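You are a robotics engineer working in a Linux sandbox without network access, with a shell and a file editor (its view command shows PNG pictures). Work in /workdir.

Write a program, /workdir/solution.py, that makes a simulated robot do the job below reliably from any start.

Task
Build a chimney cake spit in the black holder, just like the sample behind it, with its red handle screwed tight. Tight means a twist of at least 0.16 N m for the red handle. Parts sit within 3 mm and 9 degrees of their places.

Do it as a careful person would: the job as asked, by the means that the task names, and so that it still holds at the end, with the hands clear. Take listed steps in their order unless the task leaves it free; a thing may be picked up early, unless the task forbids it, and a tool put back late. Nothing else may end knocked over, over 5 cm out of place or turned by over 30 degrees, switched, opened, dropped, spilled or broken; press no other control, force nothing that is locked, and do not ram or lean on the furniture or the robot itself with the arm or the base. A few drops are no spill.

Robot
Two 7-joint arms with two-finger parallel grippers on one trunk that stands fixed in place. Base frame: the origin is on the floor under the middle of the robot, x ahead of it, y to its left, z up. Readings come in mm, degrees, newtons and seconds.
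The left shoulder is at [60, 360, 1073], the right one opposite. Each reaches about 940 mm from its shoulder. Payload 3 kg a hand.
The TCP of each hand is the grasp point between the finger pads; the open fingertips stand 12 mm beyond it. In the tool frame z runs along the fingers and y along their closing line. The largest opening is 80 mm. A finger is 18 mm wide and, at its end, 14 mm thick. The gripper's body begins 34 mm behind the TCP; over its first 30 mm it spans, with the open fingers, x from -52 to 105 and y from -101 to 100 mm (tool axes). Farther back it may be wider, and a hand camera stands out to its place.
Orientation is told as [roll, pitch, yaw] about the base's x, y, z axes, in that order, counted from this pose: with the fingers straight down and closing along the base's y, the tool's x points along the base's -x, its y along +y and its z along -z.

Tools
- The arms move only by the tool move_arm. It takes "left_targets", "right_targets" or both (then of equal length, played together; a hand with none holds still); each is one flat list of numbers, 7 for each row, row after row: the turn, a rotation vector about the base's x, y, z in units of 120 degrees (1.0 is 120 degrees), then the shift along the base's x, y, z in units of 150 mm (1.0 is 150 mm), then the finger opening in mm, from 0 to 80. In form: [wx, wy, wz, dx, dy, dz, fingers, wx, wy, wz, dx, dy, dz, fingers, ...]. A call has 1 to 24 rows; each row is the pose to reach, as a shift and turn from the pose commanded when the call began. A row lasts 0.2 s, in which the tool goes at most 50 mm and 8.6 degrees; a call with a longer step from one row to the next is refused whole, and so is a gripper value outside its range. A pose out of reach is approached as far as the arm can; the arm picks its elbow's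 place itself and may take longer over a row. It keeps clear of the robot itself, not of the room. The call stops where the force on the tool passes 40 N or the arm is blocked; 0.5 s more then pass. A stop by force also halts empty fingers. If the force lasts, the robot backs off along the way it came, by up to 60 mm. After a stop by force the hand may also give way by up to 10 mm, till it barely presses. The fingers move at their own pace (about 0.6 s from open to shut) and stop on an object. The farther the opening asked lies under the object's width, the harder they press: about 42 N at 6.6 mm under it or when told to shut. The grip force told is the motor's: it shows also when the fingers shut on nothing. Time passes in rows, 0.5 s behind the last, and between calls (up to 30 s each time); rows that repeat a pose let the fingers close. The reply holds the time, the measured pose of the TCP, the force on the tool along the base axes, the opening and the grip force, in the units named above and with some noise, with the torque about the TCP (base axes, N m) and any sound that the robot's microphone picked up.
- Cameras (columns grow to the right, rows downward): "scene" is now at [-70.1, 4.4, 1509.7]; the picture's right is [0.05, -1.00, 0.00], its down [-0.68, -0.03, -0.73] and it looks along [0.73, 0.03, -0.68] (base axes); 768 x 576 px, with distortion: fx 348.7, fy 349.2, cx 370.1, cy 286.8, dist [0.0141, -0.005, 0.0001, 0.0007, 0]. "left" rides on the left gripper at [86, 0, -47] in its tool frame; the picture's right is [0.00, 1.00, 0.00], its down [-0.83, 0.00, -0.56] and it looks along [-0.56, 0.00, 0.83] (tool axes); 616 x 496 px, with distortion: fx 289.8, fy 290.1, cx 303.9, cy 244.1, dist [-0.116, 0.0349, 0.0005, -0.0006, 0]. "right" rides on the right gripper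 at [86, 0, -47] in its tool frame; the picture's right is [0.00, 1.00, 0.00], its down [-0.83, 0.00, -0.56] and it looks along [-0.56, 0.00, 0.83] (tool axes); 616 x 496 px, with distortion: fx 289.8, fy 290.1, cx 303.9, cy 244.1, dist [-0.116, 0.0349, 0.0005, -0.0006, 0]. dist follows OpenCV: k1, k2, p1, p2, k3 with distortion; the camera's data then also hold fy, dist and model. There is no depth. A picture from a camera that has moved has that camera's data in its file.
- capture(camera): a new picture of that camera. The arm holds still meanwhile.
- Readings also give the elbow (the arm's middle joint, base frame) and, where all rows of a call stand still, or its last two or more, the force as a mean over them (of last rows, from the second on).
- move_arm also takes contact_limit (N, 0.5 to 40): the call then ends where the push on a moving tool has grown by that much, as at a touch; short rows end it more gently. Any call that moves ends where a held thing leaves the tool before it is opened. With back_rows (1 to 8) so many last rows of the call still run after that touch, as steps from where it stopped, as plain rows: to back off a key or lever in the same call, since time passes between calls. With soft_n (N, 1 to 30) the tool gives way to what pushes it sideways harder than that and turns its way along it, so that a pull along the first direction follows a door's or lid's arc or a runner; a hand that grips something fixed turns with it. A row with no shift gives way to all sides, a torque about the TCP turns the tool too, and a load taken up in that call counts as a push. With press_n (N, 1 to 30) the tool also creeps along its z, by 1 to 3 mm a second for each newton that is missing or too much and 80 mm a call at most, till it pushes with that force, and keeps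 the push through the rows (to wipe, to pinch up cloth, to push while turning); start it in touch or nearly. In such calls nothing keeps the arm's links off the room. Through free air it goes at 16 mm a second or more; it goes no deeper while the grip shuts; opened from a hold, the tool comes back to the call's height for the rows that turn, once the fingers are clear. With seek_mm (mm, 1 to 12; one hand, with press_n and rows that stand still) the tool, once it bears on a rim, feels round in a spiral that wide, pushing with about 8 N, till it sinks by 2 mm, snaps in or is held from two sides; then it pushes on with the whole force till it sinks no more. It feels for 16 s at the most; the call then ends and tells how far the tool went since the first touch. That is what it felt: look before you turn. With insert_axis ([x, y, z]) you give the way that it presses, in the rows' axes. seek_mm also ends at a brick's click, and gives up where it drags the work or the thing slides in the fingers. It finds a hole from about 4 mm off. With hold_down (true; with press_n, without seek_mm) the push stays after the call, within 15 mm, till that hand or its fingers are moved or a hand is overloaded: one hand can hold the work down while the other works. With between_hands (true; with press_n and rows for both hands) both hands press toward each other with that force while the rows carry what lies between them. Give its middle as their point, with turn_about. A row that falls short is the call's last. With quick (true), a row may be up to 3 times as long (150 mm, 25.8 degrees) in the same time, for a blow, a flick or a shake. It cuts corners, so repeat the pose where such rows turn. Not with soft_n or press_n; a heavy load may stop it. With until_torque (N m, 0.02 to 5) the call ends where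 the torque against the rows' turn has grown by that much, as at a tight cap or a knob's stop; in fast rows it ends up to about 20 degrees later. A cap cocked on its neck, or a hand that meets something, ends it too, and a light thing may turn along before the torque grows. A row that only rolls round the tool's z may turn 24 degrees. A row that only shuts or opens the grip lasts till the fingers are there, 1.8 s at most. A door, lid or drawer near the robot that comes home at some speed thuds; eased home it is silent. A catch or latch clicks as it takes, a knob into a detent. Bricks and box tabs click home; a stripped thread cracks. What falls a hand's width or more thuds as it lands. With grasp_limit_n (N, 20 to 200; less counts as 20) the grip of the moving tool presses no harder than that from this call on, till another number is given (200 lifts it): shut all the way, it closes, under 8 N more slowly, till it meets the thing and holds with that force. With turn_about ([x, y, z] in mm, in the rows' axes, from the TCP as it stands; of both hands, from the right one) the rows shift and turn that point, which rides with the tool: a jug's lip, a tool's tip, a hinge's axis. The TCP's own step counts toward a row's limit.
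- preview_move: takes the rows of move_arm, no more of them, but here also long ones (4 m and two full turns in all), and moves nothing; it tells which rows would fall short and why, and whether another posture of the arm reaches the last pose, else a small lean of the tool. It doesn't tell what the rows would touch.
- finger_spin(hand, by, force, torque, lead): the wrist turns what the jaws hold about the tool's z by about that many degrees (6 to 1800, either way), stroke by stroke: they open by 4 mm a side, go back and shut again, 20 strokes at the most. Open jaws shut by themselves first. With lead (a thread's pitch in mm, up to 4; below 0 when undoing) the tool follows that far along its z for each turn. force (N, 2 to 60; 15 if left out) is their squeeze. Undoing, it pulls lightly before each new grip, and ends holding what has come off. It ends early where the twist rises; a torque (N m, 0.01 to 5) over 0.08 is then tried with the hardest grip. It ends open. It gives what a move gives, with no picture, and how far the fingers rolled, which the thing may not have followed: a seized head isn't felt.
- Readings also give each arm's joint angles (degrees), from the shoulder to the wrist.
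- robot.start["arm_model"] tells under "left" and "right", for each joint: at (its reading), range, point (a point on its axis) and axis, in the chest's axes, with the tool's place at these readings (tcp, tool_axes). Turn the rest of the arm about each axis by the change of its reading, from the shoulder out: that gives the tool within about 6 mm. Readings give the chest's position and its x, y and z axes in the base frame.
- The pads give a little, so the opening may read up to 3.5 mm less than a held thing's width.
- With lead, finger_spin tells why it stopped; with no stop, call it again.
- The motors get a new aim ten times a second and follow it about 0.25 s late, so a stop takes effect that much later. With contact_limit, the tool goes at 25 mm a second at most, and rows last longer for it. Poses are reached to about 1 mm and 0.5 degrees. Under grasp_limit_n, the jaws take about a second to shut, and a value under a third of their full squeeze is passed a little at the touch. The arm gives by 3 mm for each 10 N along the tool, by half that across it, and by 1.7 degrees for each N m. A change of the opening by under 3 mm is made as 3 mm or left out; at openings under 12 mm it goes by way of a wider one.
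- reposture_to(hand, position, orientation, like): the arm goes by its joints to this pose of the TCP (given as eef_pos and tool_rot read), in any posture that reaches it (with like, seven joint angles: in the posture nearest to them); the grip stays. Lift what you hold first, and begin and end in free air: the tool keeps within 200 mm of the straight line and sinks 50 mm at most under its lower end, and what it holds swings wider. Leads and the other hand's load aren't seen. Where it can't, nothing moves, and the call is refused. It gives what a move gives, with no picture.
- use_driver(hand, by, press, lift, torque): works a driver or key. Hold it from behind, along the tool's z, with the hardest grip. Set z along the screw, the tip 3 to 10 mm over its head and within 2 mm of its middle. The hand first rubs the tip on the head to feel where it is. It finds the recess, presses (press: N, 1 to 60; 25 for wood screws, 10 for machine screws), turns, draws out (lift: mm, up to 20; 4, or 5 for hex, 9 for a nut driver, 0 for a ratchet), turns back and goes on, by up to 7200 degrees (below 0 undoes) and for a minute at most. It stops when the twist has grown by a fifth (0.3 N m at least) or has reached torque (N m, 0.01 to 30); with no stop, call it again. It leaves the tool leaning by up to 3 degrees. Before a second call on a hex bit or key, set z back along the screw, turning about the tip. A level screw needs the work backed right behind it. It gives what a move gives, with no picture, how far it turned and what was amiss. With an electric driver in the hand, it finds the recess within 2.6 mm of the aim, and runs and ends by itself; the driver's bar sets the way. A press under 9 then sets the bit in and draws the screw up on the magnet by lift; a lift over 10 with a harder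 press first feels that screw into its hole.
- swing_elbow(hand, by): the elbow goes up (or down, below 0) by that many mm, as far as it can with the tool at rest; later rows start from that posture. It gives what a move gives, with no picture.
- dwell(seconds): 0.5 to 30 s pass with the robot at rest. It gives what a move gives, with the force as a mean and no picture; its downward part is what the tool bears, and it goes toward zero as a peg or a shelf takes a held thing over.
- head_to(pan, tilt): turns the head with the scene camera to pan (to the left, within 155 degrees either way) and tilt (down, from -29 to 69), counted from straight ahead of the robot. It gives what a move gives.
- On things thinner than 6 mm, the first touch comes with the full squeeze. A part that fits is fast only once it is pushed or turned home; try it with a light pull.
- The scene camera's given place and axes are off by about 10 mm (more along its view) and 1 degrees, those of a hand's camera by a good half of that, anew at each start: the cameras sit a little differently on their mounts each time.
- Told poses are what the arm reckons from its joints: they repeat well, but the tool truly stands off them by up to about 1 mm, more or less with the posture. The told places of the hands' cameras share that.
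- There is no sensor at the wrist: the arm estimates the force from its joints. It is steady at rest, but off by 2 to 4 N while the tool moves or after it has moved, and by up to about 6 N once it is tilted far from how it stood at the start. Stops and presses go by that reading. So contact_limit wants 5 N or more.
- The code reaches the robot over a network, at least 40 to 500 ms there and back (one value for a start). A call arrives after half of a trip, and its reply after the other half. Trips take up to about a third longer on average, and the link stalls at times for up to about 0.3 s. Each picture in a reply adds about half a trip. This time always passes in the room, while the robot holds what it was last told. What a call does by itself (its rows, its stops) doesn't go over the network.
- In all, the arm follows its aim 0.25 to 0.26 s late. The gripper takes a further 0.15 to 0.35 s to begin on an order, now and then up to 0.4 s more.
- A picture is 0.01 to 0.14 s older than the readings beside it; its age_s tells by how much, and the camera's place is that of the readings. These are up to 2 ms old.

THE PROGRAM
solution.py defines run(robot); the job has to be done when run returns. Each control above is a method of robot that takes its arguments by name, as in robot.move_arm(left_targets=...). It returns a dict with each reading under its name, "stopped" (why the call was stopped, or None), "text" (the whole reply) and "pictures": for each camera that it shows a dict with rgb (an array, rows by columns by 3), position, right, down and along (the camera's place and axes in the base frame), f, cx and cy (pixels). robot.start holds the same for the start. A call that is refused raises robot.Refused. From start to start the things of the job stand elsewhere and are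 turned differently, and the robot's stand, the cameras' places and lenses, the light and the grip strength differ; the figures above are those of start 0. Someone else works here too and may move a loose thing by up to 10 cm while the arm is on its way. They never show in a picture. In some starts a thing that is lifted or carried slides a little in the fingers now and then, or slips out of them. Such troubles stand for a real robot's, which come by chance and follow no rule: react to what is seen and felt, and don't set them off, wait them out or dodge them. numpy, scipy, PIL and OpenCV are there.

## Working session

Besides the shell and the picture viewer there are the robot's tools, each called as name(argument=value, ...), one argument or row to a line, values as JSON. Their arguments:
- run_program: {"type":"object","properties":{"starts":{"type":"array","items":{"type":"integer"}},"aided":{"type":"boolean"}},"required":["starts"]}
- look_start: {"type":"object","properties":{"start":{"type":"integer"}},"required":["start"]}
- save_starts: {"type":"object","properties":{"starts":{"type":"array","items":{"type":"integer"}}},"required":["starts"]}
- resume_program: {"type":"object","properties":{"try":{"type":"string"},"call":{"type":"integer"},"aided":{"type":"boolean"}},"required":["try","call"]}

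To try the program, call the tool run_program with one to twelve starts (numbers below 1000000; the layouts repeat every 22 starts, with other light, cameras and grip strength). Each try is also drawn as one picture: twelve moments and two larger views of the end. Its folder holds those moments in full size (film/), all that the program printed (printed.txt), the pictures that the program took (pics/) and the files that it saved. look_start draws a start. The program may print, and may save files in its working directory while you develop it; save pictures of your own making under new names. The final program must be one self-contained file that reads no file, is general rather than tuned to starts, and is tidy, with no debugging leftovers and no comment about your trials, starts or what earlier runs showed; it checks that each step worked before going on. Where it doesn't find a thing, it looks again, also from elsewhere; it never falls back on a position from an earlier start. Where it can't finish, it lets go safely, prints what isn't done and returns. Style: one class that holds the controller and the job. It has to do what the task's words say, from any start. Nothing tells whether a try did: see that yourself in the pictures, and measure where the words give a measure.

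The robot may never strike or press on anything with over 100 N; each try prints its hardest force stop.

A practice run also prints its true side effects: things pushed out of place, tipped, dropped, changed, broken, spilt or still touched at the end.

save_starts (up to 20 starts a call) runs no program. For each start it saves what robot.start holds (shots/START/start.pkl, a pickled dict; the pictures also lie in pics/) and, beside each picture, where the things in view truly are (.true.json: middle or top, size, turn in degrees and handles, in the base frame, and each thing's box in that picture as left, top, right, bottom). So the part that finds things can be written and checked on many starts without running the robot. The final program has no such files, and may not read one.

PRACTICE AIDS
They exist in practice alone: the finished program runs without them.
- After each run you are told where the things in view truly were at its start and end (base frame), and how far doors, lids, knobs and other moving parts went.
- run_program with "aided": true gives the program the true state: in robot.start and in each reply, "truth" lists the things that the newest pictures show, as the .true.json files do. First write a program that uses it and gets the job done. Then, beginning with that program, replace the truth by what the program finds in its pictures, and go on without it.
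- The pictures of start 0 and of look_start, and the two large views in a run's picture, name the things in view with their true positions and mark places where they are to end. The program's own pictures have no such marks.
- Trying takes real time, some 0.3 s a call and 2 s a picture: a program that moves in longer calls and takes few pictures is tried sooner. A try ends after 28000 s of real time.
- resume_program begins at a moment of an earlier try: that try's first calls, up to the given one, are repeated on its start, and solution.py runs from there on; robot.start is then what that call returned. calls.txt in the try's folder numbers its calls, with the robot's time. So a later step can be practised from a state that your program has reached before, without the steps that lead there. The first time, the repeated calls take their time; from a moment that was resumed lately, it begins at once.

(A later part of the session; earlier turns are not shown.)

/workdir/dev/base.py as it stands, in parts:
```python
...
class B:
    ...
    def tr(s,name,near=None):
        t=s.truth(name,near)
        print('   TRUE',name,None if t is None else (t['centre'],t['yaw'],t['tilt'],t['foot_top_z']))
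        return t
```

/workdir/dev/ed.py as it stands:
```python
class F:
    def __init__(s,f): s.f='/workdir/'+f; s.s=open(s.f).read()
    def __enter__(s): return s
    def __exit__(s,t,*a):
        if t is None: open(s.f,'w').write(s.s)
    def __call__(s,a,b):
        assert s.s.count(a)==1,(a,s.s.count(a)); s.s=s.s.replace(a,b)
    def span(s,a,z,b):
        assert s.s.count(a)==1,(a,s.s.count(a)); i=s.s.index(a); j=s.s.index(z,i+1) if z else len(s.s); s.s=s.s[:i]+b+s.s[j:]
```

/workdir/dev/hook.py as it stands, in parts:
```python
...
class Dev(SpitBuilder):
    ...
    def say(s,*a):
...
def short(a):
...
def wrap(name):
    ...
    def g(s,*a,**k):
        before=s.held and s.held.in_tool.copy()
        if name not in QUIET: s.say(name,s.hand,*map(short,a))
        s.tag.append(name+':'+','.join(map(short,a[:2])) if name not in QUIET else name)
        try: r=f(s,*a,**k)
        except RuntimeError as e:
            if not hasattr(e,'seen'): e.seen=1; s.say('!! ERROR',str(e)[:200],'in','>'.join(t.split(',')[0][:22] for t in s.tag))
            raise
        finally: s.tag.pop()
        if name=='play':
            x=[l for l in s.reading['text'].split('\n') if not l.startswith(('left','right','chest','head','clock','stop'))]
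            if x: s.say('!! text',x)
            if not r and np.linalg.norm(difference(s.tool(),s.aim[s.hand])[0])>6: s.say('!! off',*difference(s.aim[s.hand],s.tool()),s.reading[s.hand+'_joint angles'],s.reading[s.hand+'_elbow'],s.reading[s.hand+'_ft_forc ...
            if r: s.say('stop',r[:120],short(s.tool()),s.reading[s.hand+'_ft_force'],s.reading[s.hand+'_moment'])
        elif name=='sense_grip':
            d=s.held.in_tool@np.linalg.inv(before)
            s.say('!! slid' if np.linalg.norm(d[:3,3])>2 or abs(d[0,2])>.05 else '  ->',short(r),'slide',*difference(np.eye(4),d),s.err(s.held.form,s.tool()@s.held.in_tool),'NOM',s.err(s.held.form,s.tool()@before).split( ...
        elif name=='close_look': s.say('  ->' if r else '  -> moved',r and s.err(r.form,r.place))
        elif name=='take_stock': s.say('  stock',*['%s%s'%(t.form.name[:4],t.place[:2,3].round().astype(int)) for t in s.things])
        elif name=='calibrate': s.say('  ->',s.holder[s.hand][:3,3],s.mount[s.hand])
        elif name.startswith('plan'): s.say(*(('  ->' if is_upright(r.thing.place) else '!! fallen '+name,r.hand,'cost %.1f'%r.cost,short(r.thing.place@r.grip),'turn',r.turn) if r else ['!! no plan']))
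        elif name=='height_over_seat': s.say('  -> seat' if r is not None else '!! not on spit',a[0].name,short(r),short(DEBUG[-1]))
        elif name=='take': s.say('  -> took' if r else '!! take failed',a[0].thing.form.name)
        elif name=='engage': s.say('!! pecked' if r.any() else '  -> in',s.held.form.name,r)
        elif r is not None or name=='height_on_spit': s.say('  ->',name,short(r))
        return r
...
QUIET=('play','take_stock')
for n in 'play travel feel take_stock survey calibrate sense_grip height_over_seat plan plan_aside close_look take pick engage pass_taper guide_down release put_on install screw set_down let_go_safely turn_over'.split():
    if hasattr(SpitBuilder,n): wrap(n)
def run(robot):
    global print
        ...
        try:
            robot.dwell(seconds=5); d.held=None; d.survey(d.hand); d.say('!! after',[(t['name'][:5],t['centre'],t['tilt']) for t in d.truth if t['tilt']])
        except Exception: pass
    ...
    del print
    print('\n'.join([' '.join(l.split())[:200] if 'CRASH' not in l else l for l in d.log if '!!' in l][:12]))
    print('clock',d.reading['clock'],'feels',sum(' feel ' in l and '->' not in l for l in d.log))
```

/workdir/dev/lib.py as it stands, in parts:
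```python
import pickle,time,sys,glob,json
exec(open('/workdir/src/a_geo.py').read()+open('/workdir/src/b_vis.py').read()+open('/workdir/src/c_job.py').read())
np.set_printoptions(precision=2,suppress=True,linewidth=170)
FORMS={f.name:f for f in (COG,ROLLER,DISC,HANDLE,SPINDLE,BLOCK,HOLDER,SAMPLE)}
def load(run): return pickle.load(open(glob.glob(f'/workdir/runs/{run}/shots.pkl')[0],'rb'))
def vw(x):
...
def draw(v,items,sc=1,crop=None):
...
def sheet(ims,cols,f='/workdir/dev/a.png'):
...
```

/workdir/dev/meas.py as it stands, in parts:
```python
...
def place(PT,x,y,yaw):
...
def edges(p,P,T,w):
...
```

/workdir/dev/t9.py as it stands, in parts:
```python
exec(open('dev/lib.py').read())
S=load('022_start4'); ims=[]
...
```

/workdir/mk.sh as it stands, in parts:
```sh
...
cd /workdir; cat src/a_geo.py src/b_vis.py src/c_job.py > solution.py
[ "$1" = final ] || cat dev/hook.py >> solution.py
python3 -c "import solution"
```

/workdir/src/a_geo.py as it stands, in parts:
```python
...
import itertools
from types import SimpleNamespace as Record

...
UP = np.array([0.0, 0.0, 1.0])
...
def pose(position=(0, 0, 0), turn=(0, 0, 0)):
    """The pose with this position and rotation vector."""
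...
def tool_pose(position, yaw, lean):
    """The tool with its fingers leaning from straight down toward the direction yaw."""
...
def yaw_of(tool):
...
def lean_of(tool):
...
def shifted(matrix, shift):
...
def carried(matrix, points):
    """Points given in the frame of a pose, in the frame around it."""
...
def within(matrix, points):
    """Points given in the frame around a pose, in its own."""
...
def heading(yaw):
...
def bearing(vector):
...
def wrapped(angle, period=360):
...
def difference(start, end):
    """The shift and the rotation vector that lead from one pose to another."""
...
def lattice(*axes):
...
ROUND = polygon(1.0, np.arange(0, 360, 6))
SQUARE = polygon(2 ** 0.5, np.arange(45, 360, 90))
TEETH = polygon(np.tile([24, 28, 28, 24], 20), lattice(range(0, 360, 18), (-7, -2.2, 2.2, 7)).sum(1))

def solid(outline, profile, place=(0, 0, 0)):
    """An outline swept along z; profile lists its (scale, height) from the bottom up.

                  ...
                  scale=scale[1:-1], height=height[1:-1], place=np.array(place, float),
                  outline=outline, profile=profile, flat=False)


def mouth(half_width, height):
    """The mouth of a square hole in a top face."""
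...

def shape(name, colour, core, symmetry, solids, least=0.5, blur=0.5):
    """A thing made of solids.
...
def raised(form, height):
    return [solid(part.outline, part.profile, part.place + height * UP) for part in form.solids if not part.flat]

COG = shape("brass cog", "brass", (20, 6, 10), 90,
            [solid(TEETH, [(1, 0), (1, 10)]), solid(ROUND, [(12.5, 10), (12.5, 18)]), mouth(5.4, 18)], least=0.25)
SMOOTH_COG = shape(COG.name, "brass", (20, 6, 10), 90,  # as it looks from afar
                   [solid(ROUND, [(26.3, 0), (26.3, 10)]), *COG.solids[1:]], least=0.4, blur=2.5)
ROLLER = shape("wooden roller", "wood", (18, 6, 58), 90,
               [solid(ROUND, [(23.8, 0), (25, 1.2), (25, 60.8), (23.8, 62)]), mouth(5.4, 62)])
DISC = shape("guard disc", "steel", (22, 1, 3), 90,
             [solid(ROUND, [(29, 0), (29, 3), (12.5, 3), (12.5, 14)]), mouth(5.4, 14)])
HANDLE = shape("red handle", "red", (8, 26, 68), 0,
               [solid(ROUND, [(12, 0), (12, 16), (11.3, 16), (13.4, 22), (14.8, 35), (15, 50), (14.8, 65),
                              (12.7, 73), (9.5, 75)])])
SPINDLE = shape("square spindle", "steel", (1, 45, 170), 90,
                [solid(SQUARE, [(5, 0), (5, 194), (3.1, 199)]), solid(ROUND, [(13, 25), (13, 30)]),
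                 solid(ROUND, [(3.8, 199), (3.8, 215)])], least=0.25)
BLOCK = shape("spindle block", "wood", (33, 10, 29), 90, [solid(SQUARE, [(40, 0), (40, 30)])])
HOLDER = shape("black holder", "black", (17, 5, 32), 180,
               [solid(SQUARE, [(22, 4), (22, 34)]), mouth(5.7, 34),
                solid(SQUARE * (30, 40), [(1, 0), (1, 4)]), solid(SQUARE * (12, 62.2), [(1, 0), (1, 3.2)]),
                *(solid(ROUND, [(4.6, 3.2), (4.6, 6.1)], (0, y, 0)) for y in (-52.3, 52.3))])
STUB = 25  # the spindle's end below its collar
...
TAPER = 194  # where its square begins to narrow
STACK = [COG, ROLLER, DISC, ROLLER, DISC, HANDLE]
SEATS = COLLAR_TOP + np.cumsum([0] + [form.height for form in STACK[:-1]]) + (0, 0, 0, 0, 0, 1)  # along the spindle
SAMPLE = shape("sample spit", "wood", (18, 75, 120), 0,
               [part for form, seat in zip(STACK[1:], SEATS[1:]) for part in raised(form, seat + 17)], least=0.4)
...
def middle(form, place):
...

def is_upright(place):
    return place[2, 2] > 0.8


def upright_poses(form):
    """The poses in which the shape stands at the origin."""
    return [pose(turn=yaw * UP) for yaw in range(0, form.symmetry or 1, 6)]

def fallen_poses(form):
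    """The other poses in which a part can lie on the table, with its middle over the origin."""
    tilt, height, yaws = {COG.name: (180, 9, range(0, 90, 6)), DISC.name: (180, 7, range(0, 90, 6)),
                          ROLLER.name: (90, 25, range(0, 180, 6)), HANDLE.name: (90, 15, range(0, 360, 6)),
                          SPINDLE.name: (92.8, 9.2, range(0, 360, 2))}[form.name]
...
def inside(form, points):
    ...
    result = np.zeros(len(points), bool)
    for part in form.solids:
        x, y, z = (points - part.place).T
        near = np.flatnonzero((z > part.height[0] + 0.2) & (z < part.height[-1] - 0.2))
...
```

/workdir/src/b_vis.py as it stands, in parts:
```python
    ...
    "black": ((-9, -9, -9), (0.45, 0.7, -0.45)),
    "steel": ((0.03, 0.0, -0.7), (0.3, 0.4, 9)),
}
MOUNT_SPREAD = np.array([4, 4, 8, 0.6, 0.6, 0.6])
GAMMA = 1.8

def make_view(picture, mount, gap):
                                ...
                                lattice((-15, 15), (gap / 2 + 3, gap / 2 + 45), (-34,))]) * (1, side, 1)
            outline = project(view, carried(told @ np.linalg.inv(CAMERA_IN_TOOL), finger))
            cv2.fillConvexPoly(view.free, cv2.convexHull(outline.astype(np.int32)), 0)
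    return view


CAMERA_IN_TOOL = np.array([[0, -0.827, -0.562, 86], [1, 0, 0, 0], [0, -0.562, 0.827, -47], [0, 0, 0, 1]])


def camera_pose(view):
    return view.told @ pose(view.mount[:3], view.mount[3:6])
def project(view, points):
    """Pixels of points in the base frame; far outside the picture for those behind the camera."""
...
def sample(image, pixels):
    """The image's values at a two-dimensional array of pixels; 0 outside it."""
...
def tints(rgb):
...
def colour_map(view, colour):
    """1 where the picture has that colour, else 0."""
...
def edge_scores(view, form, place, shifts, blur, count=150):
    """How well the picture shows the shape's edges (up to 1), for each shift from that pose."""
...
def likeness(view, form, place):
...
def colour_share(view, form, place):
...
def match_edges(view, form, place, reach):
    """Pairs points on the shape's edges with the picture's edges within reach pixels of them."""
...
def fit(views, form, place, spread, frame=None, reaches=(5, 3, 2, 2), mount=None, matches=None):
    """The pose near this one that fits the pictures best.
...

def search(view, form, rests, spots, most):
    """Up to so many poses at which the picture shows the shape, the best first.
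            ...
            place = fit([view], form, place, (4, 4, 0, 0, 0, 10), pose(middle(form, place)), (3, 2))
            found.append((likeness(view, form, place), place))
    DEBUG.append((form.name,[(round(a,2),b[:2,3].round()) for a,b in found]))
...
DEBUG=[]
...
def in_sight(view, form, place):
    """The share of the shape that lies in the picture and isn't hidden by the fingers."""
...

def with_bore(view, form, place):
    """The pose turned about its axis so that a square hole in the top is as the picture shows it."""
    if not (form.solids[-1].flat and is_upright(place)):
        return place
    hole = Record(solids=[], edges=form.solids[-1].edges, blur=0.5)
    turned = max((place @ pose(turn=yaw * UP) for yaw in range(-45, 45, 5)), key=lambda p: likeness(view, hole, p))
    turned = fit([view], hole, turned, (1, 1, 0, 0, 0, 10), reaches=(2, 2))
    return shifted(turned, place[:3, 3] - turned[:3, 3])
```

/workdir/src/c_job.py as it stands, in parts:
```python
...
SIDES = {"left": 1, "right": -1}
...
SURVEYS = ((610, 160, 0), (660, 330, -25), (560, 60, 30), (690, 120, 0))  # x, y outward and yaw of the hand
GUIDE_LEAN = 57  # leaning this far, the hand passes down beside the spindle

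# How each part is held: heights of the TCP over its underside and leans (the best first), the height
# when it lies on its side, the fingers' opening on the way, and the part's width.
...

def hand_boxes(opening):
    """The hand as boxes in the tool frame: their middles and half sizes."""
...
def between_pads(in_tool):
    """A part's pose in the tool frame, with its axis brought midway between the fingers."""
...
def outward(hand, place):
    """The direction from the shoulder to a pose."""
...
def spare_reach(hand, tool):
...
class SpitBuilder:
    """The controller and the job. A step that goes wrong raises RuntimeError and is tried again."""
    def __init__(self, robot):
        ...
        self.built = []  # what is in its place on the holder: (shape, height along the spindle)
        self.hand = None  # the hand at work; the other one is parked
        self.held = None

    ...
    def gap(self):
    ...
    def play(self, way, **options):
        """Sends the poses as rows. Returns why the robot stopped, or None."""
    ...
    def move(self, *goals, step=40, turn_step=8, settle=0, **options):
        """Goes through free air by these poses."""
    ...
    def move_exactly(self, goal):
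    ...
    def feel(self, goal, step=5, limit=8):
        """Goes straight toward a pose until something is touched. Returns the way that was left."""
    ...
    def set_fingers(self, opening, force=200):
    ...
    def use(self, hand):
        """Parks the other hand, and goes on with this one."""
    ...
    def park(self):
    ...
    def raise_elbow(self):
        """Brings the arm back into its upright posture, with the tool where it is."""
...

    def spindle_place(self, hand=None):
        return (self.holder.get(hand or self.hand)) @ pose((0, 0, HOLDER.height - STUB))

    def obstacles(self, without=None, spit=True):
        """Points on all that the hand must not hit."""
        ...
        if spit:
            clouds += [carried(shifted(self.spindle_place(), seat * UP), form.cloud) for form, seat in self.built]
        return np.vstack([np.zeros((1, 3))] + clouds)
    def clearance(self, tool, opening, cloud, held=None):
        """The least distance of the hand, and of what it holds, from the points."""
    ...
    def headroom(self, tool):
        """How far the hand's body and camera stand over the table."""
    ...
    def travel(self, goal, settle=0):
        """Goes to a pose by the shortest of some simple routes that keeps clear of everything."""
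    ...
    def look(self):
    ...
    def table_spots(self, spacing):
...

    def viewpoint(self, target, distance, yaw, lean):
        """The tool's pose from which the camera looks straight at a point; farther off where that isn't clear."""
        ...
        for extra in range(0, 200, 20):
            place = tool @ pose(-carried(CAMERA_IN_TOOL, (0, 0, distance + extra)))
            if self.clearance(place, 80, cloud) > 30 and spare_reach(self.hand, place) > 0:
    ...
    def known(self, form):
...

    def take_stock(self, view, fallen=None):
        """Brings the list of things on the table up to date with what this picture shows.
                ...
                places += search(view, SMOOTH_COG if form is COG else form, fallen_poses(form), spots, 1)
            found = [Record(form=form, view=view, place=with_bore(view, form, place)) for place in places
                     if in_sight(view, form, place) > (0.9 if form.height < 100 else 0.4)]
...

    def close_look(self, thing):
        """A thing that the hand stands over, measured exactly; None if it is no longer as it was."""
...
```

View /workdir/dev/a.png

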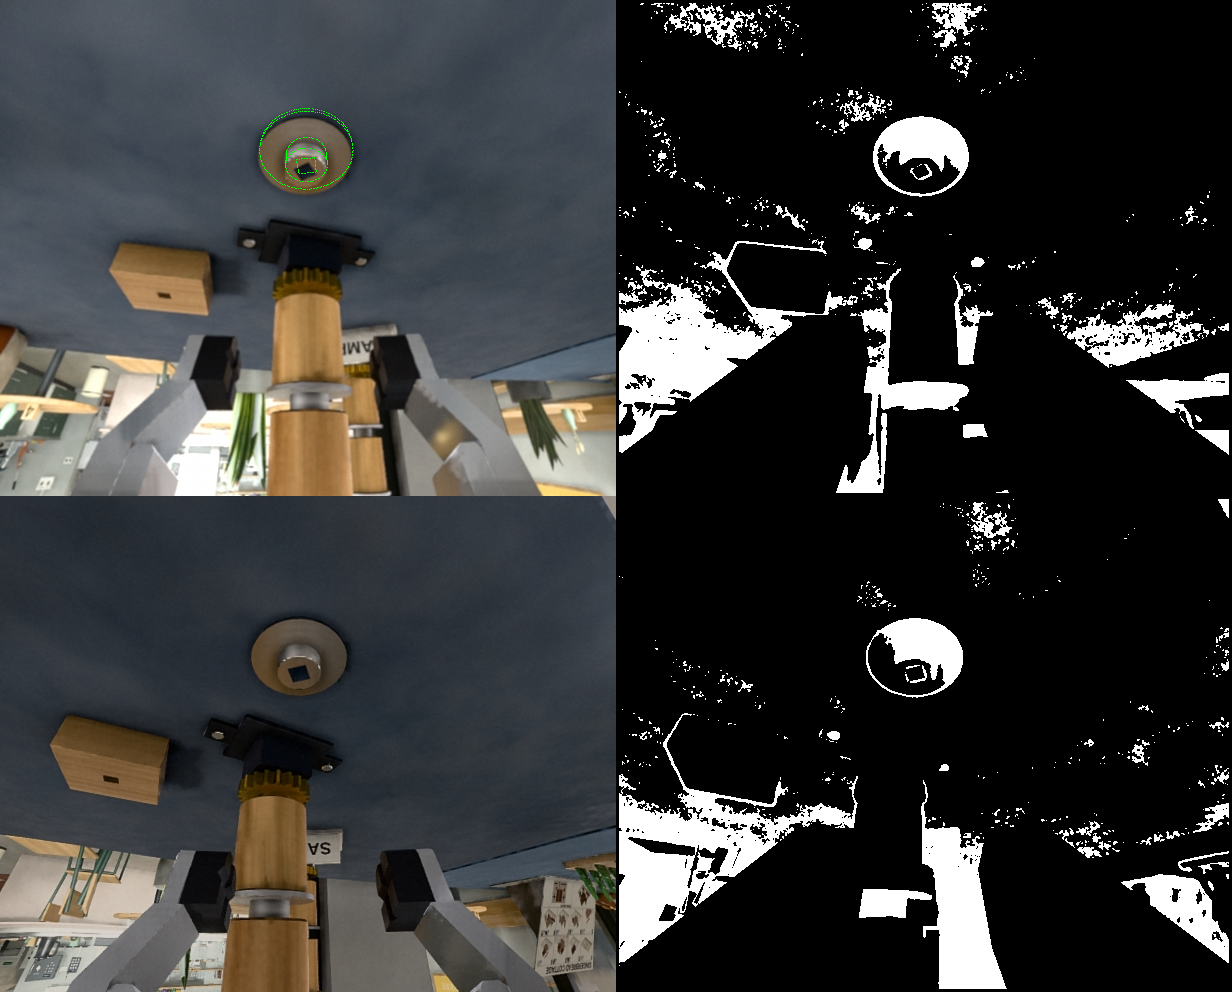

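```bash
cd /workdir && python3 - <<'E'
exec(open('dev/ed.py').read())
with F('src/a_geo.py') as f:
    f.span('def mouth(','def shape(','''def bore(half_width, height):
    """The two mouths of a square hole that goes right through."""
    hole = solid(SQUARE, [(half_width, 0), (half_width, height)])
    hole.edges, hole.hollow = hole.edges[:8], True
    hole.edges[:4, 2:], hole.edges[4:, 2:] = (UP, -UP), (-UP, UP)
    return hole


''')
    f.s=f.s.replace('mouth(','bore(').replace('flat=False','hollow=False').replace('part.flat','part.hollow')
    f('''    for part in form.solids:
        x, y, z = (points''','''    for part in (part for part in form.solids if not part.hollow):
        x, y, z = (points''')
    f('''    return [pose(turn=yaw * UP) for yaw in range(0, form.symmetry or 1, 6)]''','''    return [pose(turn=yaw * UP) for yaw in range(0, 1 if form.solids[0].outline is ROUND else form.symmetry, 6)]''')
    f('''{COG.name: (180, 9, range(0, 90, 6)), DISC.name: (180, 7, range(0, 90, 6)),''','''{COG.name: (180, 9, [0]), DISC.name: (180, 7, [0]),''')
with F('src/b_vis.py') as f:
    f('''"steel": ((0.03, 0.0, -0.7), (0.3, 0.4, 9)),''','''"steel": ((0.03, 0.0, -1.0), (9, 9, 9)),  # it mirrors what stands near''')
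    f.span('def with_bore(',None,'''def with_bore(view, form, place):
    """The pose of a part, turned about its axis so that its square hole is as the picture shows it."""
    if form is HOLDER or not form.solids[-1].hollow or -5 < within(place, camera_pose(view)[:3, 3])[2] < form.height + 5:
        return place
    hole = Record(solids=[], edges=form.solids[-1].edges, blur=0.5)
    turned = max((place @ pose(turn=yaw * UP) for yaw in range(-45, 45, 5)), key=lambda p: likeness(view, hole, p))
    turned = fit([view], hole, turned, (1, 1, 0, 0, 0, 10), reaches=(2, 2))
    return shifted(turned, place[:3, 3] - turned[:3, 3])

''')
    f('''            found.append((likeness(view, form, place), place))''','''            place = with_bore(view, form, place)
            found.append((likeness(view, form, place), place))''')
with F('src/c_job.py') as f:
    f('place=with_bore(view, form, place)) for place in places','place=place) for place in places')
E
cat > dev/t8.py <<'E'
exec(open('dev/lib.py').read())
import collections
P=collections.defaultdict(list);N=collections.defaultdict(list);T=collections.defaultdict(list);E=collections.defaultdict(list)
spots0=lattice(np.arange(520, 1100, 3), np.arange(-480, 480, 3), [740])
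for run in sys.argv[1:]:
    for i,x in enumerate(load(run)):
        tag=x['tag'][-1].split(':')[0]
        if tag not in('survey','close_look'): continue
        v=vw(x); eye=camera_pose(v)[:3,3]
        spots = spots0[np.linalg.norm(spots0 - eye, axis=1) < 2.2 * (eye[2] - 740)]
        for f in (SMOOTH_COG,DISC,ROLLER,HANDLE,BLOCK,SAMPLE):
            if f is SAMPLE and x['built']: continue
            if f is SMOOTH_COG and len(x['built'])>1: continue
            t=time.time(); R=search(v,f,upright_poses(f),spots,2); T[f.name].append(time.time()-t); F=DEBUG[-1][1]
            al=[t for t in x['truth'] if t['name']==f.name and t['foot_top_z'][0]<742]; tr=[t for t in al if t['tilt']<10]
            for t in tr:
                p=pose([*t['centre'][:2],740],t['yaw']*UP)
                if np.linalg.norm(p[:3,3]-eye)>2.15*(eye[2]-740): continue
                if in_sight(v,f,p)>(.9 if f is not SAMPLE else .5): P[f.name].append((max([a for a,b in F if np.linalg.norm(b-p[:2,3])<8]+[0]),run,i))
                for r in R:
                    if np.linalg.norm(r[:2,3]-p[:2,3])<8 and np.linalg.norm(p[:3,3]-eye)<230: E[f.name].append((np.linalg.norm(r[:2,3]-p[:2,3]),abs(wrapped(bearing(r[:,0])-t['yaw'],90))*(f.symmetry>0)))
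                if f is BLOCK and in_sight(v,f,p)>.9:
                    q=fit([v],SPINDLE,shifted(p,5*UP),(1,1,0,0,0,0),reaches=(3,2))
                    (N if x['built'] else P)['spindle'].append((round(likeness(v,SPINDLE,q),2),run,i))
            for a,b in F:
                if all(np.linalg.norm(b-t['centre'][:2])>8 for t in tr) and (f is SAMPLE or in_sight(v,f,pose([*b,740]))>.9): N[f.name].append((a,run,i,b))
fm=lambda L:' '.join('%.2f(%s#%d%s)'%(l[0],l[1].replace('_start','s'),l[2],l[3] if len(l)>3 else '') for l in L)
for k in P: print(k,len(P[k]),'t %.2f'%np.mean(T[k] or [0]),'med %.2f'%np.median([p[0] for p in P[k]]),'maxerr',np.max(E[k] or [[0,0]],0),'\n  POS',fm(sorted(P[k])[:6]),'\n  NEG',fm(sorted(N[k],key=lambda n:-n[0])[:4]))
E
time python3 dev/t8.py 022_start0 022_start4 022_start6 022_start9 021_start8
```

```text
brass cog 30 t 0.19 med 0.71 maxerr [ 5.81 23.93] 
  POS 0.58(022s6#18) 0.60(021s8#18) 0.62(021s8#17) 0.62(022s0#18) 0.63(022s4#1) 0.64(022s4#17) 
  NEG 0.53(021s8#7[756. 297.]) 0.51(021s8#0[756. 297.]) 0.50(022s4#0[1036.  139.]) 0.47(022s4#13[1039.  140.])
guard disc 197 t 0.29 med 0.80 maxerr [3.01 0.71] 
  POS 0.00(022s0#0) 0.00(022s0#1) 0.00(022s0#7) 0.00(022s0#13) 0.00(022s0#17) 0.60(022s9#21) 
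  NEG 0.71(022s0#13[677. 128.]) 0.70(022s4#0[719.  63.]) 0.70(022s9#0[710. 114.]) 0.70(022s9#7[712. 119.])
wooden roller 83 t 0.21 med 0.83 maxerr [2.9  0.72] 
  POS 0.65(022s4#22) 0.68(022s0#17) 0.68(022s9#26) 0.69(022s0#1) 0.69(022s0#7) 0.69(022s0#21) 
  NEG 0.52(021s8#13[1094.   24.]) 0.50(021s8#29[1094.  -53.]) 0.50(021s8#41[1096.   22.]) 0.49(022s9#33[1068.  139.])
red handle 82 t 0.07 med 0.76 maxerr [3.21 0.  ] 
  POS 0.64(021s8#34) 0.66(022s9#35) 0.70(022s0#43) 0.72(022s0#38) 0.73(021s8#1) 0.73(021s8#13) 
  NEG 0.27(022s9#35[ 728. -242.]) 0.21(022s6#34[ 639. -280.]) 0.12(022s0#43[ 682. -239.]) 0.10(022s0#38[ 678. -239.])
spindle block 91 t 0.33 med 0.89 maxerr [1.5  0.26] 
  POS 0.76(022s9#7) 0.77(022s9#1) 0.80(022s9#39) 0.80(022s9#45) 0.81(022s9#17) 0.81(022s9#43) 
  NEG 0.86(022s9#21[ 867. -189.]) 0.86(022s9#25[ 867. -189.]) 0.86(022s9#29[ 867. -188.]) 0.86(022s9#33[ 867. -189.])
spindle 15 t 0.00 med 0.48 maxerr [0 0] 
  POS 0.42(022s4#7) 0.43(022s0#7) 0.45(022s0#1) 0.46(022s4#1) 0.47(021s8#1) 0.47(021s8#13) 
  NEG 0.10(022s9#40) 0.03(022s6#36) 0.00(022s9#35) -0.01(022s9#34)
sample spit 6 t 0.14 med 0.64 maxerr [0 0] 
  POS 0.57(022s4#13) 0.60(022s4#0) 0.64(022s6#0) 0.64(022s6#13) 0.66(022s9#0) 0.66(022s9#13) 
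  NEG 0.65(021s8#13[991.  -6.]) 0.63(021s8#7[989.  -8.]) 0.61(022s0#0[1061.  101.]) 0.61(022s0#13[1061.  100.])
real	3m16.495s
user	3m11.756s
sys	0m6.804s
```

```bash
cd /workdir && awk '$1>=150 && $1<182' runs/022_start6/log.txt | cut -c1-230 | head -40;  awk '$1>=318 && $1<326' runs/022_start0/log.txt | cut -c1-200
```

```text
 153.5     -> took brass cog
 153.5  put_on left brass cog 30.00
 153.5   engage left 215.00 2.00
 153.5    travel left [ 769.2   -0.1 1025.6] y-10 l20
 157.5    sense_grip left
 157.5     pic 19 [ 25  38   4  76 -11  48  24]
 157.5    !! slid 0.29 0.01 slide [-7.2 -0.   2.9] [-0.1  8.6 -0.2] bras at [773.   -0.7 999.5] err [-1.6  0.1 -0.6] yaw 10 tilt 9/0 NOM  [-6.8  1.  -0.4] yaw 10 tilt 0/0
 161.1    feel left [761.6   1.3 992.7] y-10 l29
 163.2      -> feel 0.00
 164.9    feel left [761.6   1.3 983.7] y-10 l29
 167.8      -> feel 0.00
 167.8     -> in brass cog [0. 0. 0.]
 167.8   pass_taper left 168.24 [0. 0. 0.]
 167.8    feel left [761.6   1.3 942.9] y-10 l29
 170.6     stop stopped in row 9 (left hand): the force on the tool changed by as much as was asked; the commanded pose now lies on the  [762.    1.5 967.1] y-10 l29 [-0.2, -0.4, 0.8] [0.12, 0.01, 0.0]
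 170.6      -> feel 24.16
 173.2    feel left [761.5  -0.1 942.9] y-0 l29
 176.2      -> feel 0.00
 176.2   guide_down left 30.00
 178.0    !! text ['heard: thud']
 178.0    stop stopped in row 5 (left hand): the held thing left the tool; the commanded pose is now the measured one [759.8   0.1 942.5] y-0 l42 [0.5, -0.9, -0.1] [0.19, -0.23, -0.04]
 178.0    !! ERROR stopped in row 5 (left hand): the held thing left the tool; the commanded pose is now the measured one in install:brass cog>put_on:brass cog>guide_down:30.00
 178.0  let_go_safely left
 179.9  height_over_seat left brass cog 30.00
 179.9   travel left [711.5  29.4 880. ] y-27 l25
 319.5     -> took guard disc
 319.5  put_on right guard disc 186.00
 319.5   engage right 215.00 2.00
 319.5    travel right [ 770.2   -0.4 1017.5] y40 l10
 323.6    sense_grip right
 323.6     pic 35 [ 16  47  18  61 -12  64 -10]
 323.6    !! slid 0.50 0.15 slide [ 0.7 -0.   2. ] [-0.  -0.1 -0.1] guar at [770.4  -0.3 996.8] err [-0.7 -0.4  0.8] yaw -5 tilt 0/1 NOM  [-0.4 -0.1  2.9] yaw -6 tilt 0/1
```

```bash
cd /workdir && awk '$1>=140 && $1<154' runs/022_start6/log.txt | cut -c1-200 | tail -12; cat > dev/t9.py <<'E'
exec(open('dev/lib.py').read())
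S=load('022_start6'); ims=[]
spots=lattice(np.arange(520, 1120, 3), np.arange(-480, 480, 3), [740])
for i in (18,):
    v=vw(S[i]); r=search(v,SMOOTH_COG,upright_poses(SMOOTH_COG),spots,1); print(DEBUG[-1])
    p=pose((684,16,740),-89*UP); print(likeness(v,SMOOTH_COG,p),likeness(v,COG,p),colour_share(v,COG,p), tints(sample(v.image,project(v,carried(p,COG.core))[None]))[0].T-v.table_tint[:,None])
    ims+= [draw(v,[(SMOOTH_COG,q) for q in r]), cv2.cvtColor((colour_map(v,'brass')*255).astype(np.uint8),cv2.COLOR_GRAY2BGR)]
sheet(ims,2)
E
python3 dev/t9.py
```

```text
 143.4    close_look left brass cog
 143.4     pic 18 [ 28  32   1 109 -19  21  36]
 143.4       stock blac[770   0] samp[939  70] spin[ 808 -240] bras[678  15] wood[837 161] wood[742 293] guar[ 691 -194] guar[619 254] red [ 644 -306]
 143.4      -> bras at [677.9  15.2 740.4] err [-6.1 -0.8  0.4] yaw 9 tilt 0/0
 146.9    feel left [677.9  15.2 765.9] y0 l20
 149.8      -> feel 0.00
 153.5     -> took brass cog
 153.5  put_on left brass cog 30.00
 153.5   engage left 215.00 2.00
 153.5    travel left [ 769.2   -0.1 1025.6] y-10 l20
('brass cog', [(np.float64(0.58), array([678.,  16.]))])
0.6027266439689383 0.44451447033404434 1.0 [[ 0.39  0.38  0.39  0.44  0.4   0.41  0.42  0.44  0.44  0.41  0.4   0.38]
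 [ 2.38  2.37  2.    2.68  2.68  2.64  2.54  2.78  2.69  2.72  2.62  2.44]
 [-0.23 -0.29 -0.09 -0.22 -0.39 -0.32 -0.29 -0.29 -0.22 -0.26 -0.23 -0.22]]
```

View /workdir/dev/a.png

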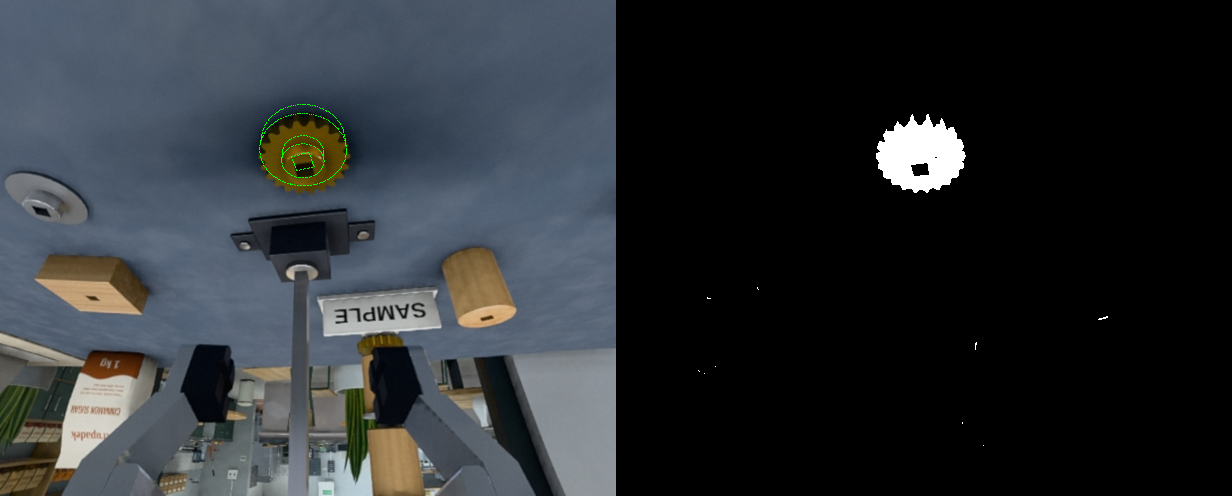

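```bash
cd /workdir && cat > dev/t9.py <<'E'
exec(open('dev/lib.py').read())
ims=[]
for run in ('022_start6','022_start0','022_start9'):
  for i,x in enumerate(load(run)):
    tag=x['tag'][-1]
    if tag=='close_look:brass cog' or (tag.startswith('sense_grip') and x['held'][0]=='brass cog'):
        v=vw(x); t=[t for t in x['truth'] if t['name']=='brass cog'][0]
        p=pose(np.array(t['centre'])-9*UP,t['yaw']*UP); q=fit([v],COG,p,(1,1,.5,0,0,1),reaches=(3,2,2))
        print(run,i,likeness(v,COG,p),likeness(v,COG,q),*difference(p,q))
        ims.append(draw(v,[(COG,q)],4 if 'close' in tag else 2,420))
sheet(ims[0::2]+ims[1::2],3)
E
python3 dev/t9.py
```

```text
022_start6 18 0.44451447033404434 0.4968186268079852 [-0.73 -0.29  1.62] [ 0.    0.   -0.24]
022_start6 19 0.33285986180188515 0.5182057078289309 [-1.2   0.1   1.08] [0.   0.   0.23]
022_start0 18 0.32669624700123717 0.4116630252310604 [-0.83 -0.62  0.41] [0.   0.   0.77]
022_start0 19 0.3878863823974991 0.45456582750481556 [-0.83 -0.83  0.44] [0.   0.   0.06]
022_start9 18 0.44616413038602454 0.48799432936045445 [-0.42 -0.35  1.5 ] [ 0.    0.   -0.44]
022_start9 19 0.1380743066802049 0.2898439523015891 [ 0.89 -1.07 -0.1 ] [0.   0.   0.49]
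```

View /workdir/dev/a.png

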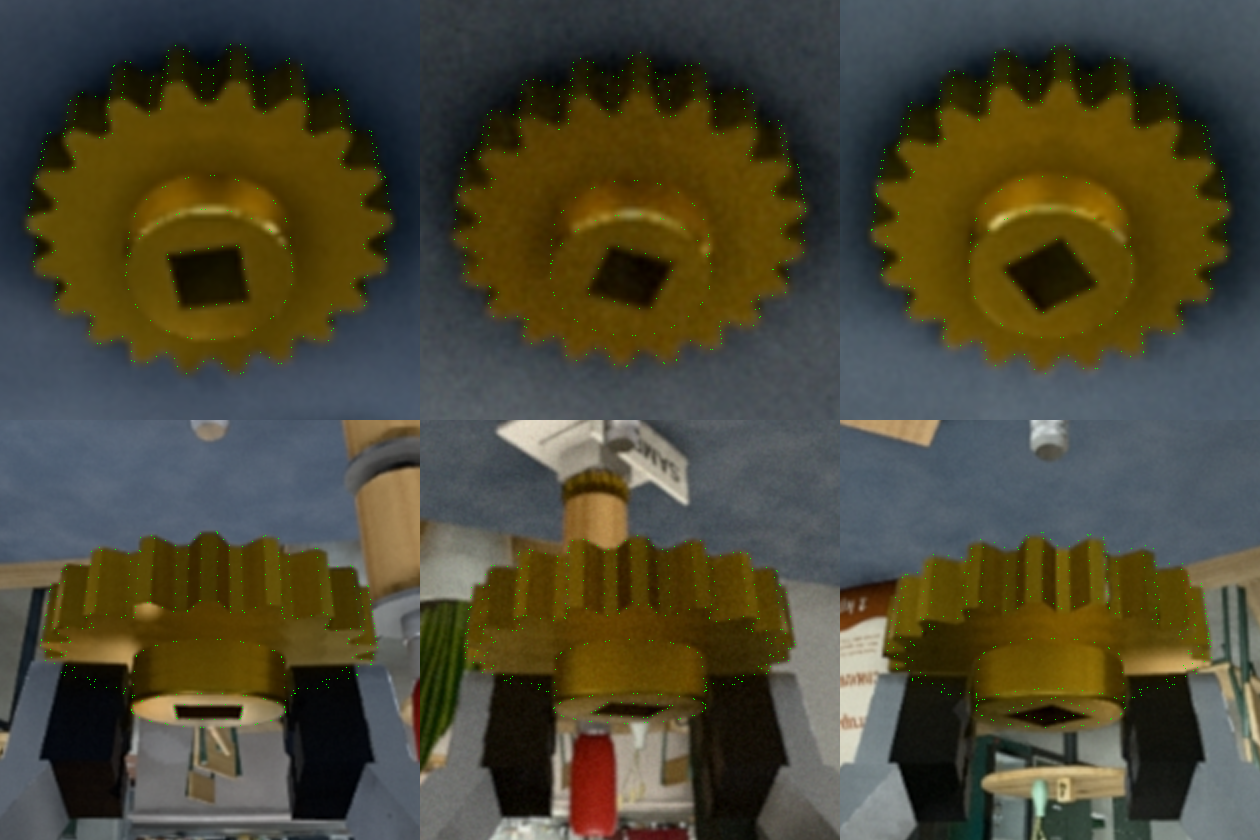

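```bash
cd /workdir && cp -r src src_022 && python3 - <<'E'
exec(open('dev/ed.py').read())
with F('src/a_geo.py') as f:
    f('np.tile([24, 28, 28, 24], 20), lattice(range(0, 360, 18), (-7, -2.2, 2.2, 7))','np.tile([23.7, 28, 28, 23.7], 20), lattice(range(0, 360, 18), (-7, -1.8, 1.8, 7))')
    f('''def is_upright(place):
    return place[2, 2] > 0.8
''','''def distance(form, place, other):
    return np.linalg.norm(middle(form, place) - middle(form, other))


def stance(place):
    """1 for a thing that stands upright, 0 on its side, -1 on its head."""
    return round(place[2, 2])


def has_bore(form):
    return form.solids[-1].hollow
''')
    f('ROLLER.name: (90, 25, range(0, 180, 6))','ROLLER.name: (90, 25, range(90, 270, 6))')
with F('src/b_vis.py') as f:
    f('''"steel": ((0.03, 0.0, -1.0), (9, 9, 9)),''','''"steel": ((0.03, 0.0, -1.0), (0.7, 1.0, 9)),''')
    f('''CAMERA_IN_TOOL = np.array([[0, -0.827, -0.562, 86], [1, 0, 0, 0], [0, -0.562, 0.827, -47], [0, 0, 0, 1]])


''','')
    f('''MOUNT_SPREAD = np.array([4, 4, 8, 0.6, 0.6, 0.6])
''','''CAMERA_IN_TOOL = np.array([[0, -0.827, -0.562, 86], [1, 0, 0, 0], [0, -0.562, 0.827, -47], [0, 0, 0, 1]])
MOUNT_SPREAD = np.array([4, 4, 8, 0.6, 0.6, 0.6])  # how far a camera usually sits off its told place and axes
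''')
    f('''astype(np.int32)), 0)
    return view
''','''astype(np.int32)), 0)
    view.unclaimed = view.free.copy()
    return view
''')
    f('''            outline = project(view, carried(told @ np.linalg.inv(CAMERA_IN_TOOL), finger))
            cv2.fillConvexPoly(view.free, cv2.convexHull(outline.astype(np.int32)), 0)
''','''            blot_out(view.free, project(view, carried(told @ np.linalg.inv(CAMERA_IN_TOOL), finger)))
''')
    f('''def camera_pose(view):''','''def blot_out(mask, pixels):
    cv2.fillConvexPoly(mask, cv2.convexHull(pixels.astype(np.int32)), 0)


def claim(view, form, place):
    """Keeps the part of the picture that shows this thing from being taken for another one."""
    blot_out(view.unclaimed, project(view, carried(place, form.edges[:, 0])))


def camera_pose(view):''')
    f.span('def search(',None,'''def best_fit(view, form, places, shifts, spread, frame=None):
    """Tries each of the poses with each of the shifts, fits the likeliest ones and returns the best."""
    scores = np.array([edge_scores(view, form, place, shifts, max(form.blur, 1.2), 300) for place in places])
    likeliest = zip(*np.unravel_index(np.argsort(-scores, axis=None)[:4], scores.shape))
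    fits = [fit([view], form, shifted(places[row], shifts[column]), spread, frame, (3, 2, 2))
            for row, column in likeliest]
    return max(fits, key=lambda place: likeness(view, form, place))


def loose_match(view, form, place):
    """Matches the shape's edges in a picture whose camera may be off by a few centimetres."""
    shifts = lattice(np.arange(-27, 28, 1.5), np.arange(-27, 28, 1.5), np.arange(-32, 33, 4)) @ view.told[:3, :3].T
    return match_edges(view, form, best_fit(view, form, [place], shifts, (3, 3, 3, 1, 1, 2)), 2)


def with_bore(view, form, place):
    """The pose of a part, turned about its axis so that its square hole is as the picture shows it."""
    if not has_bore(form) or stance(place) == 0:
        return place
    hole = Record(solids=[], edges=form.solids[-1].edges, blur=0.5)
    turned = best_fit(view, hole, [place @ pose(turn=yaw * UP) for yaw in range(-45, 45, 5)],
                      lattice(range(-2, 3), range(-2, 3), [0]), (1, 1, 0, 0, 0, 10))
    return shifted(turned, place[:3, 3] - turned[:3, 3])


def search(view, form, rests, spots):
    """The poses at which the picture shows the shape, each with its likeness.

    rests are the poses that it can have at the origin; they are tried at each of the spots.
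    """
    colours = colour_map(view, form.colour) * view.unclaimed

    def coloured(candidates, points, share):
        return np.vstack([chunk[sample(colours, project(view, points + chunk[:, None])).mean(1) > share]
                          for chunk in np.array_split(candidates, 4) if len(chunk)] + [np.zeros((0, 3))])

    spots = coloured(spots, carried(rests[0], form.core) if stance(rests[0]) else middle(form, rests[0])[None], 0.5)
    trials = []
    for rest in rests:
        likely = coloured(spots, carried(rest, form.core), 0.55)
        cells = likely // 80 @ (1, 1000, 0)
        for cell in np.unique(cells):
            group = likely[cells == cell]
            scores = edge_scores(view, form, shifted(rest, group.mean(0)), group - group.mean(0), max(form.blur, 1.2))
            trials.append((scores.max(), shifted(rest, group[scores.argmax()])))
    fits = [with_bore(view, form, fit([view], form, place, (4, 4, 0, 0, 0, 10), pose(middle(form, place)), (3, 2)))
            for place in best_apart(form, trials)[:4]]
    found = [(likeness(view, form, place), place) for place in fits
             if in_sight(view, form, place) > (0.9 if form.height < 100 else 0.4)]
    DEBUG.append((form.name,[(round(a,2),b[:2,3].round()) for a,b in found]))
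    return [(score, place) for score, place in found if score > form.least]

DEBUG=[]

def best_apart(form, trials):
    """The poses of these (score, pose) pairs, the best first, without those that overlap a better one."""
    places = []
    for _, place in sorted(trials, key=lambda trial: -trial[0]):
        if all(distance(form, place, other) > 30 for other in places):
            places.append(place)
    return places


def in_sight(view, form, place):
    """The share of the shape that lies in the picture and isn't hidden by the fingers."""
    return sample(view.free, project(view, carried(place, form.cloud))[None]).mean()


def exact_pose(view, form, place):
    """The pose of a part that has been found in a picture from close by."""
    if form is not COG:
        return fit([view], form, place, (1, 1, 0, 0, 0, 0), pose(place[:3, 3]), (3, 2))
    places = [side @ pose(turn=yaw * UP) for yaw in range(0, 18, 3)
              for side in (place, place @ pose(form.height * UP, (180, 0, 0)))]
    shifts = lattice(range(-12, 13), range(-12, 13), [0])
    return with_bore(view, form, best_fit(view, form, places, shifts, (1, 1, 0, 0, 0, 2)))
''')
with F('src/c_job.py') as f:
    f.span('# How each part is held','def hand_boxes','''# How each part is held for the spit: its width between the pads, the heights of the TCP over its
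# underside and the leans (the best first), and the height at which it is taken when it lies on its side.
GRIPS = {
    SPINDLE.name: Record(width=10, heights=(110, 130), leans=(56,), lying=105),
    COG.name: Record(width=25, heights=(25.5,), leans=(20, 10, 30)),
    DISC.name: Record(width=25, heights=(18.3,), leans=(20, 10, 28)),
    ROLLER.name: Record(width=50, heights=(44, 54), leans=(30, 20, 40, 48), lying=40),
    HANDLE.name: Record(width=30, heights=(49,), leans=(25, 15, 35, 45), lying=42),
}


def opening_for(width):
    return float(np.clip(width + 21, 40, 80))


''')
    f('''GUIDE_LEAN = 57''','''MEETING = (600, 0, 250)  # where one hand passes a part to the other: x, y and height over the table
GUIDE_LEAN = 57''')
    f('''        self.hand = None  # the hand at work; the other one is parked
''','''        self.unchecked = []  # the same for what may be on the holder
        self.upset = False  # whether parts may have fallen over
        self.hand = None  # the hand at work; the other one is parked
''')
    f('''        return (self.holder.get(hand or self.hand)) @ pose((0, 0, HOLDER.height - STUB))''','''        return self.holder[hand or self.hand] @ pose((HOLDER.height - STUB + height) * UP)''')
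    f('''    def spindle_place(self, hand=None):
''','''    def on_spit(self, height, hand=None):
        """The pose at this height along the spindle, as it stands in the holder."""
''')
    f('''[carried(shifted(self.spindle_place(), seat * UP), form.cloud) for form, seat in self.built]''','''[carried(self.on_spit(seat), form.cloud) for form, seat in self.built + self.unchecked]''')
    f.span('    def take_stock(',None,'''    def forget(self, thing):
        self.things = [other for other in self.things if other is not thing]

    def loose_count(self, form):
        return max(sum(part is form for part in STACK), 1) - sum(part is form for part, _ in self.built)

    def resting_spots(self, view):
        """The points of the table, and of the block's top, that the camera sees steeply enough."""
        eye, spots = camera_pose(view)[:3, 3], self.table_spots(3)
        spots = spots[np.linalg.norm(spots - eye, axis=1) < 2.2 * (eye[2] - self.table)]
        tops = [spots[(abs(within(block.place, spots)) < 40).all(1)] + BLOCK.height * UP
                for block in self.known(BLOCK) if self.upset]
        return np.vstack([spots] + tops)

    def sightings(self, view, form):
        """The poses at which the picture shows loose things of this shape, the surest first."""
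        spots, outline = self.resting_spots(view), SMOOTH_COG if form is COG else form
        if form is SPINDLE:
            stands = [fit([view], form, block.place @ pose((BLOCK.height - STUB) * UP), (1, 1, 0, 0, 0, 0), None, (3, 2))
                      for block in self.known(BLOCK) if block.view is view]
            trials = [(1, place) for place in stands if likeness(view, form, place) > form.least]
        else:
            trials = search(view, outline, upright_poses(form), spots)
        if self.upset and form.name in GRIPS:
            trials += search(view, outline, fallen_poses(form), spots)
        return best_apart(form, trials)

    @staticmethod
    def is_gone(view, thing):
        """Whether the picture shows that a loose part has left its place."""
        form, place = thing.form, thing.place
        return (form.name in GRIPS and in_sight(view, form, place) > 0.95 and likeness(view, form, place) < 0.15
                and (form.colour == "steel" or colour_share(view, form, place) < 0.3))

    def take_stock(self, view):
        """Brings the list of things on the table up to date with what this picture shows."""
        for form, seat in self.built:
            claim(view, form, self.on_spit(seat))
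        for form in (HOLDER, SAMPLE, BLOCK, SPINDLE, HANDLE, ROLLER, COG, DISC):
            things = self.known(form)
            settled = things and (self.holder if form is HOLDER else form is SAMPLE and self.built)
            if not settled:
                count = self.loose_count(form)
                found = [Record(form=form, view=view, place=place) for place in (self.sightings(view, form) if count else [])]
                kept = [thing for thing in things if not self.is_gone(view, thing)
                        and all(distance(form, thing.place, new.place) > 45 for new in found)]
                things = (found + kept)[:count]
                self.things = [thing for thing in self.things if thing.form is not form] + things
            for thing in things:
                if form is SAMPLE or (form.name in GRIPS and thing.view is view):
                    claim(view, form, thing.place)

    def survey(self, hand, spot=SURVEYS[0]):
        """Looks over the table from above."""
        x, y, yaw = spot
        self.use(hand)
        self.opening[hand] = 80.0
        self.travel(tool_pose((x, y * SIDES[hand], self.table + 320), yaw * SIDES[hand], 8), settle=2)
        self.take_stock(self.look())
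        self.raise_elbow()

    def look_around(self, wanted, what):
        """Surveys the table from one place after the other until wanted() gives something, and returns that."""
        result, hands = wanted(), sorted(SIDES, key=lambda hand: hand != self.hand)
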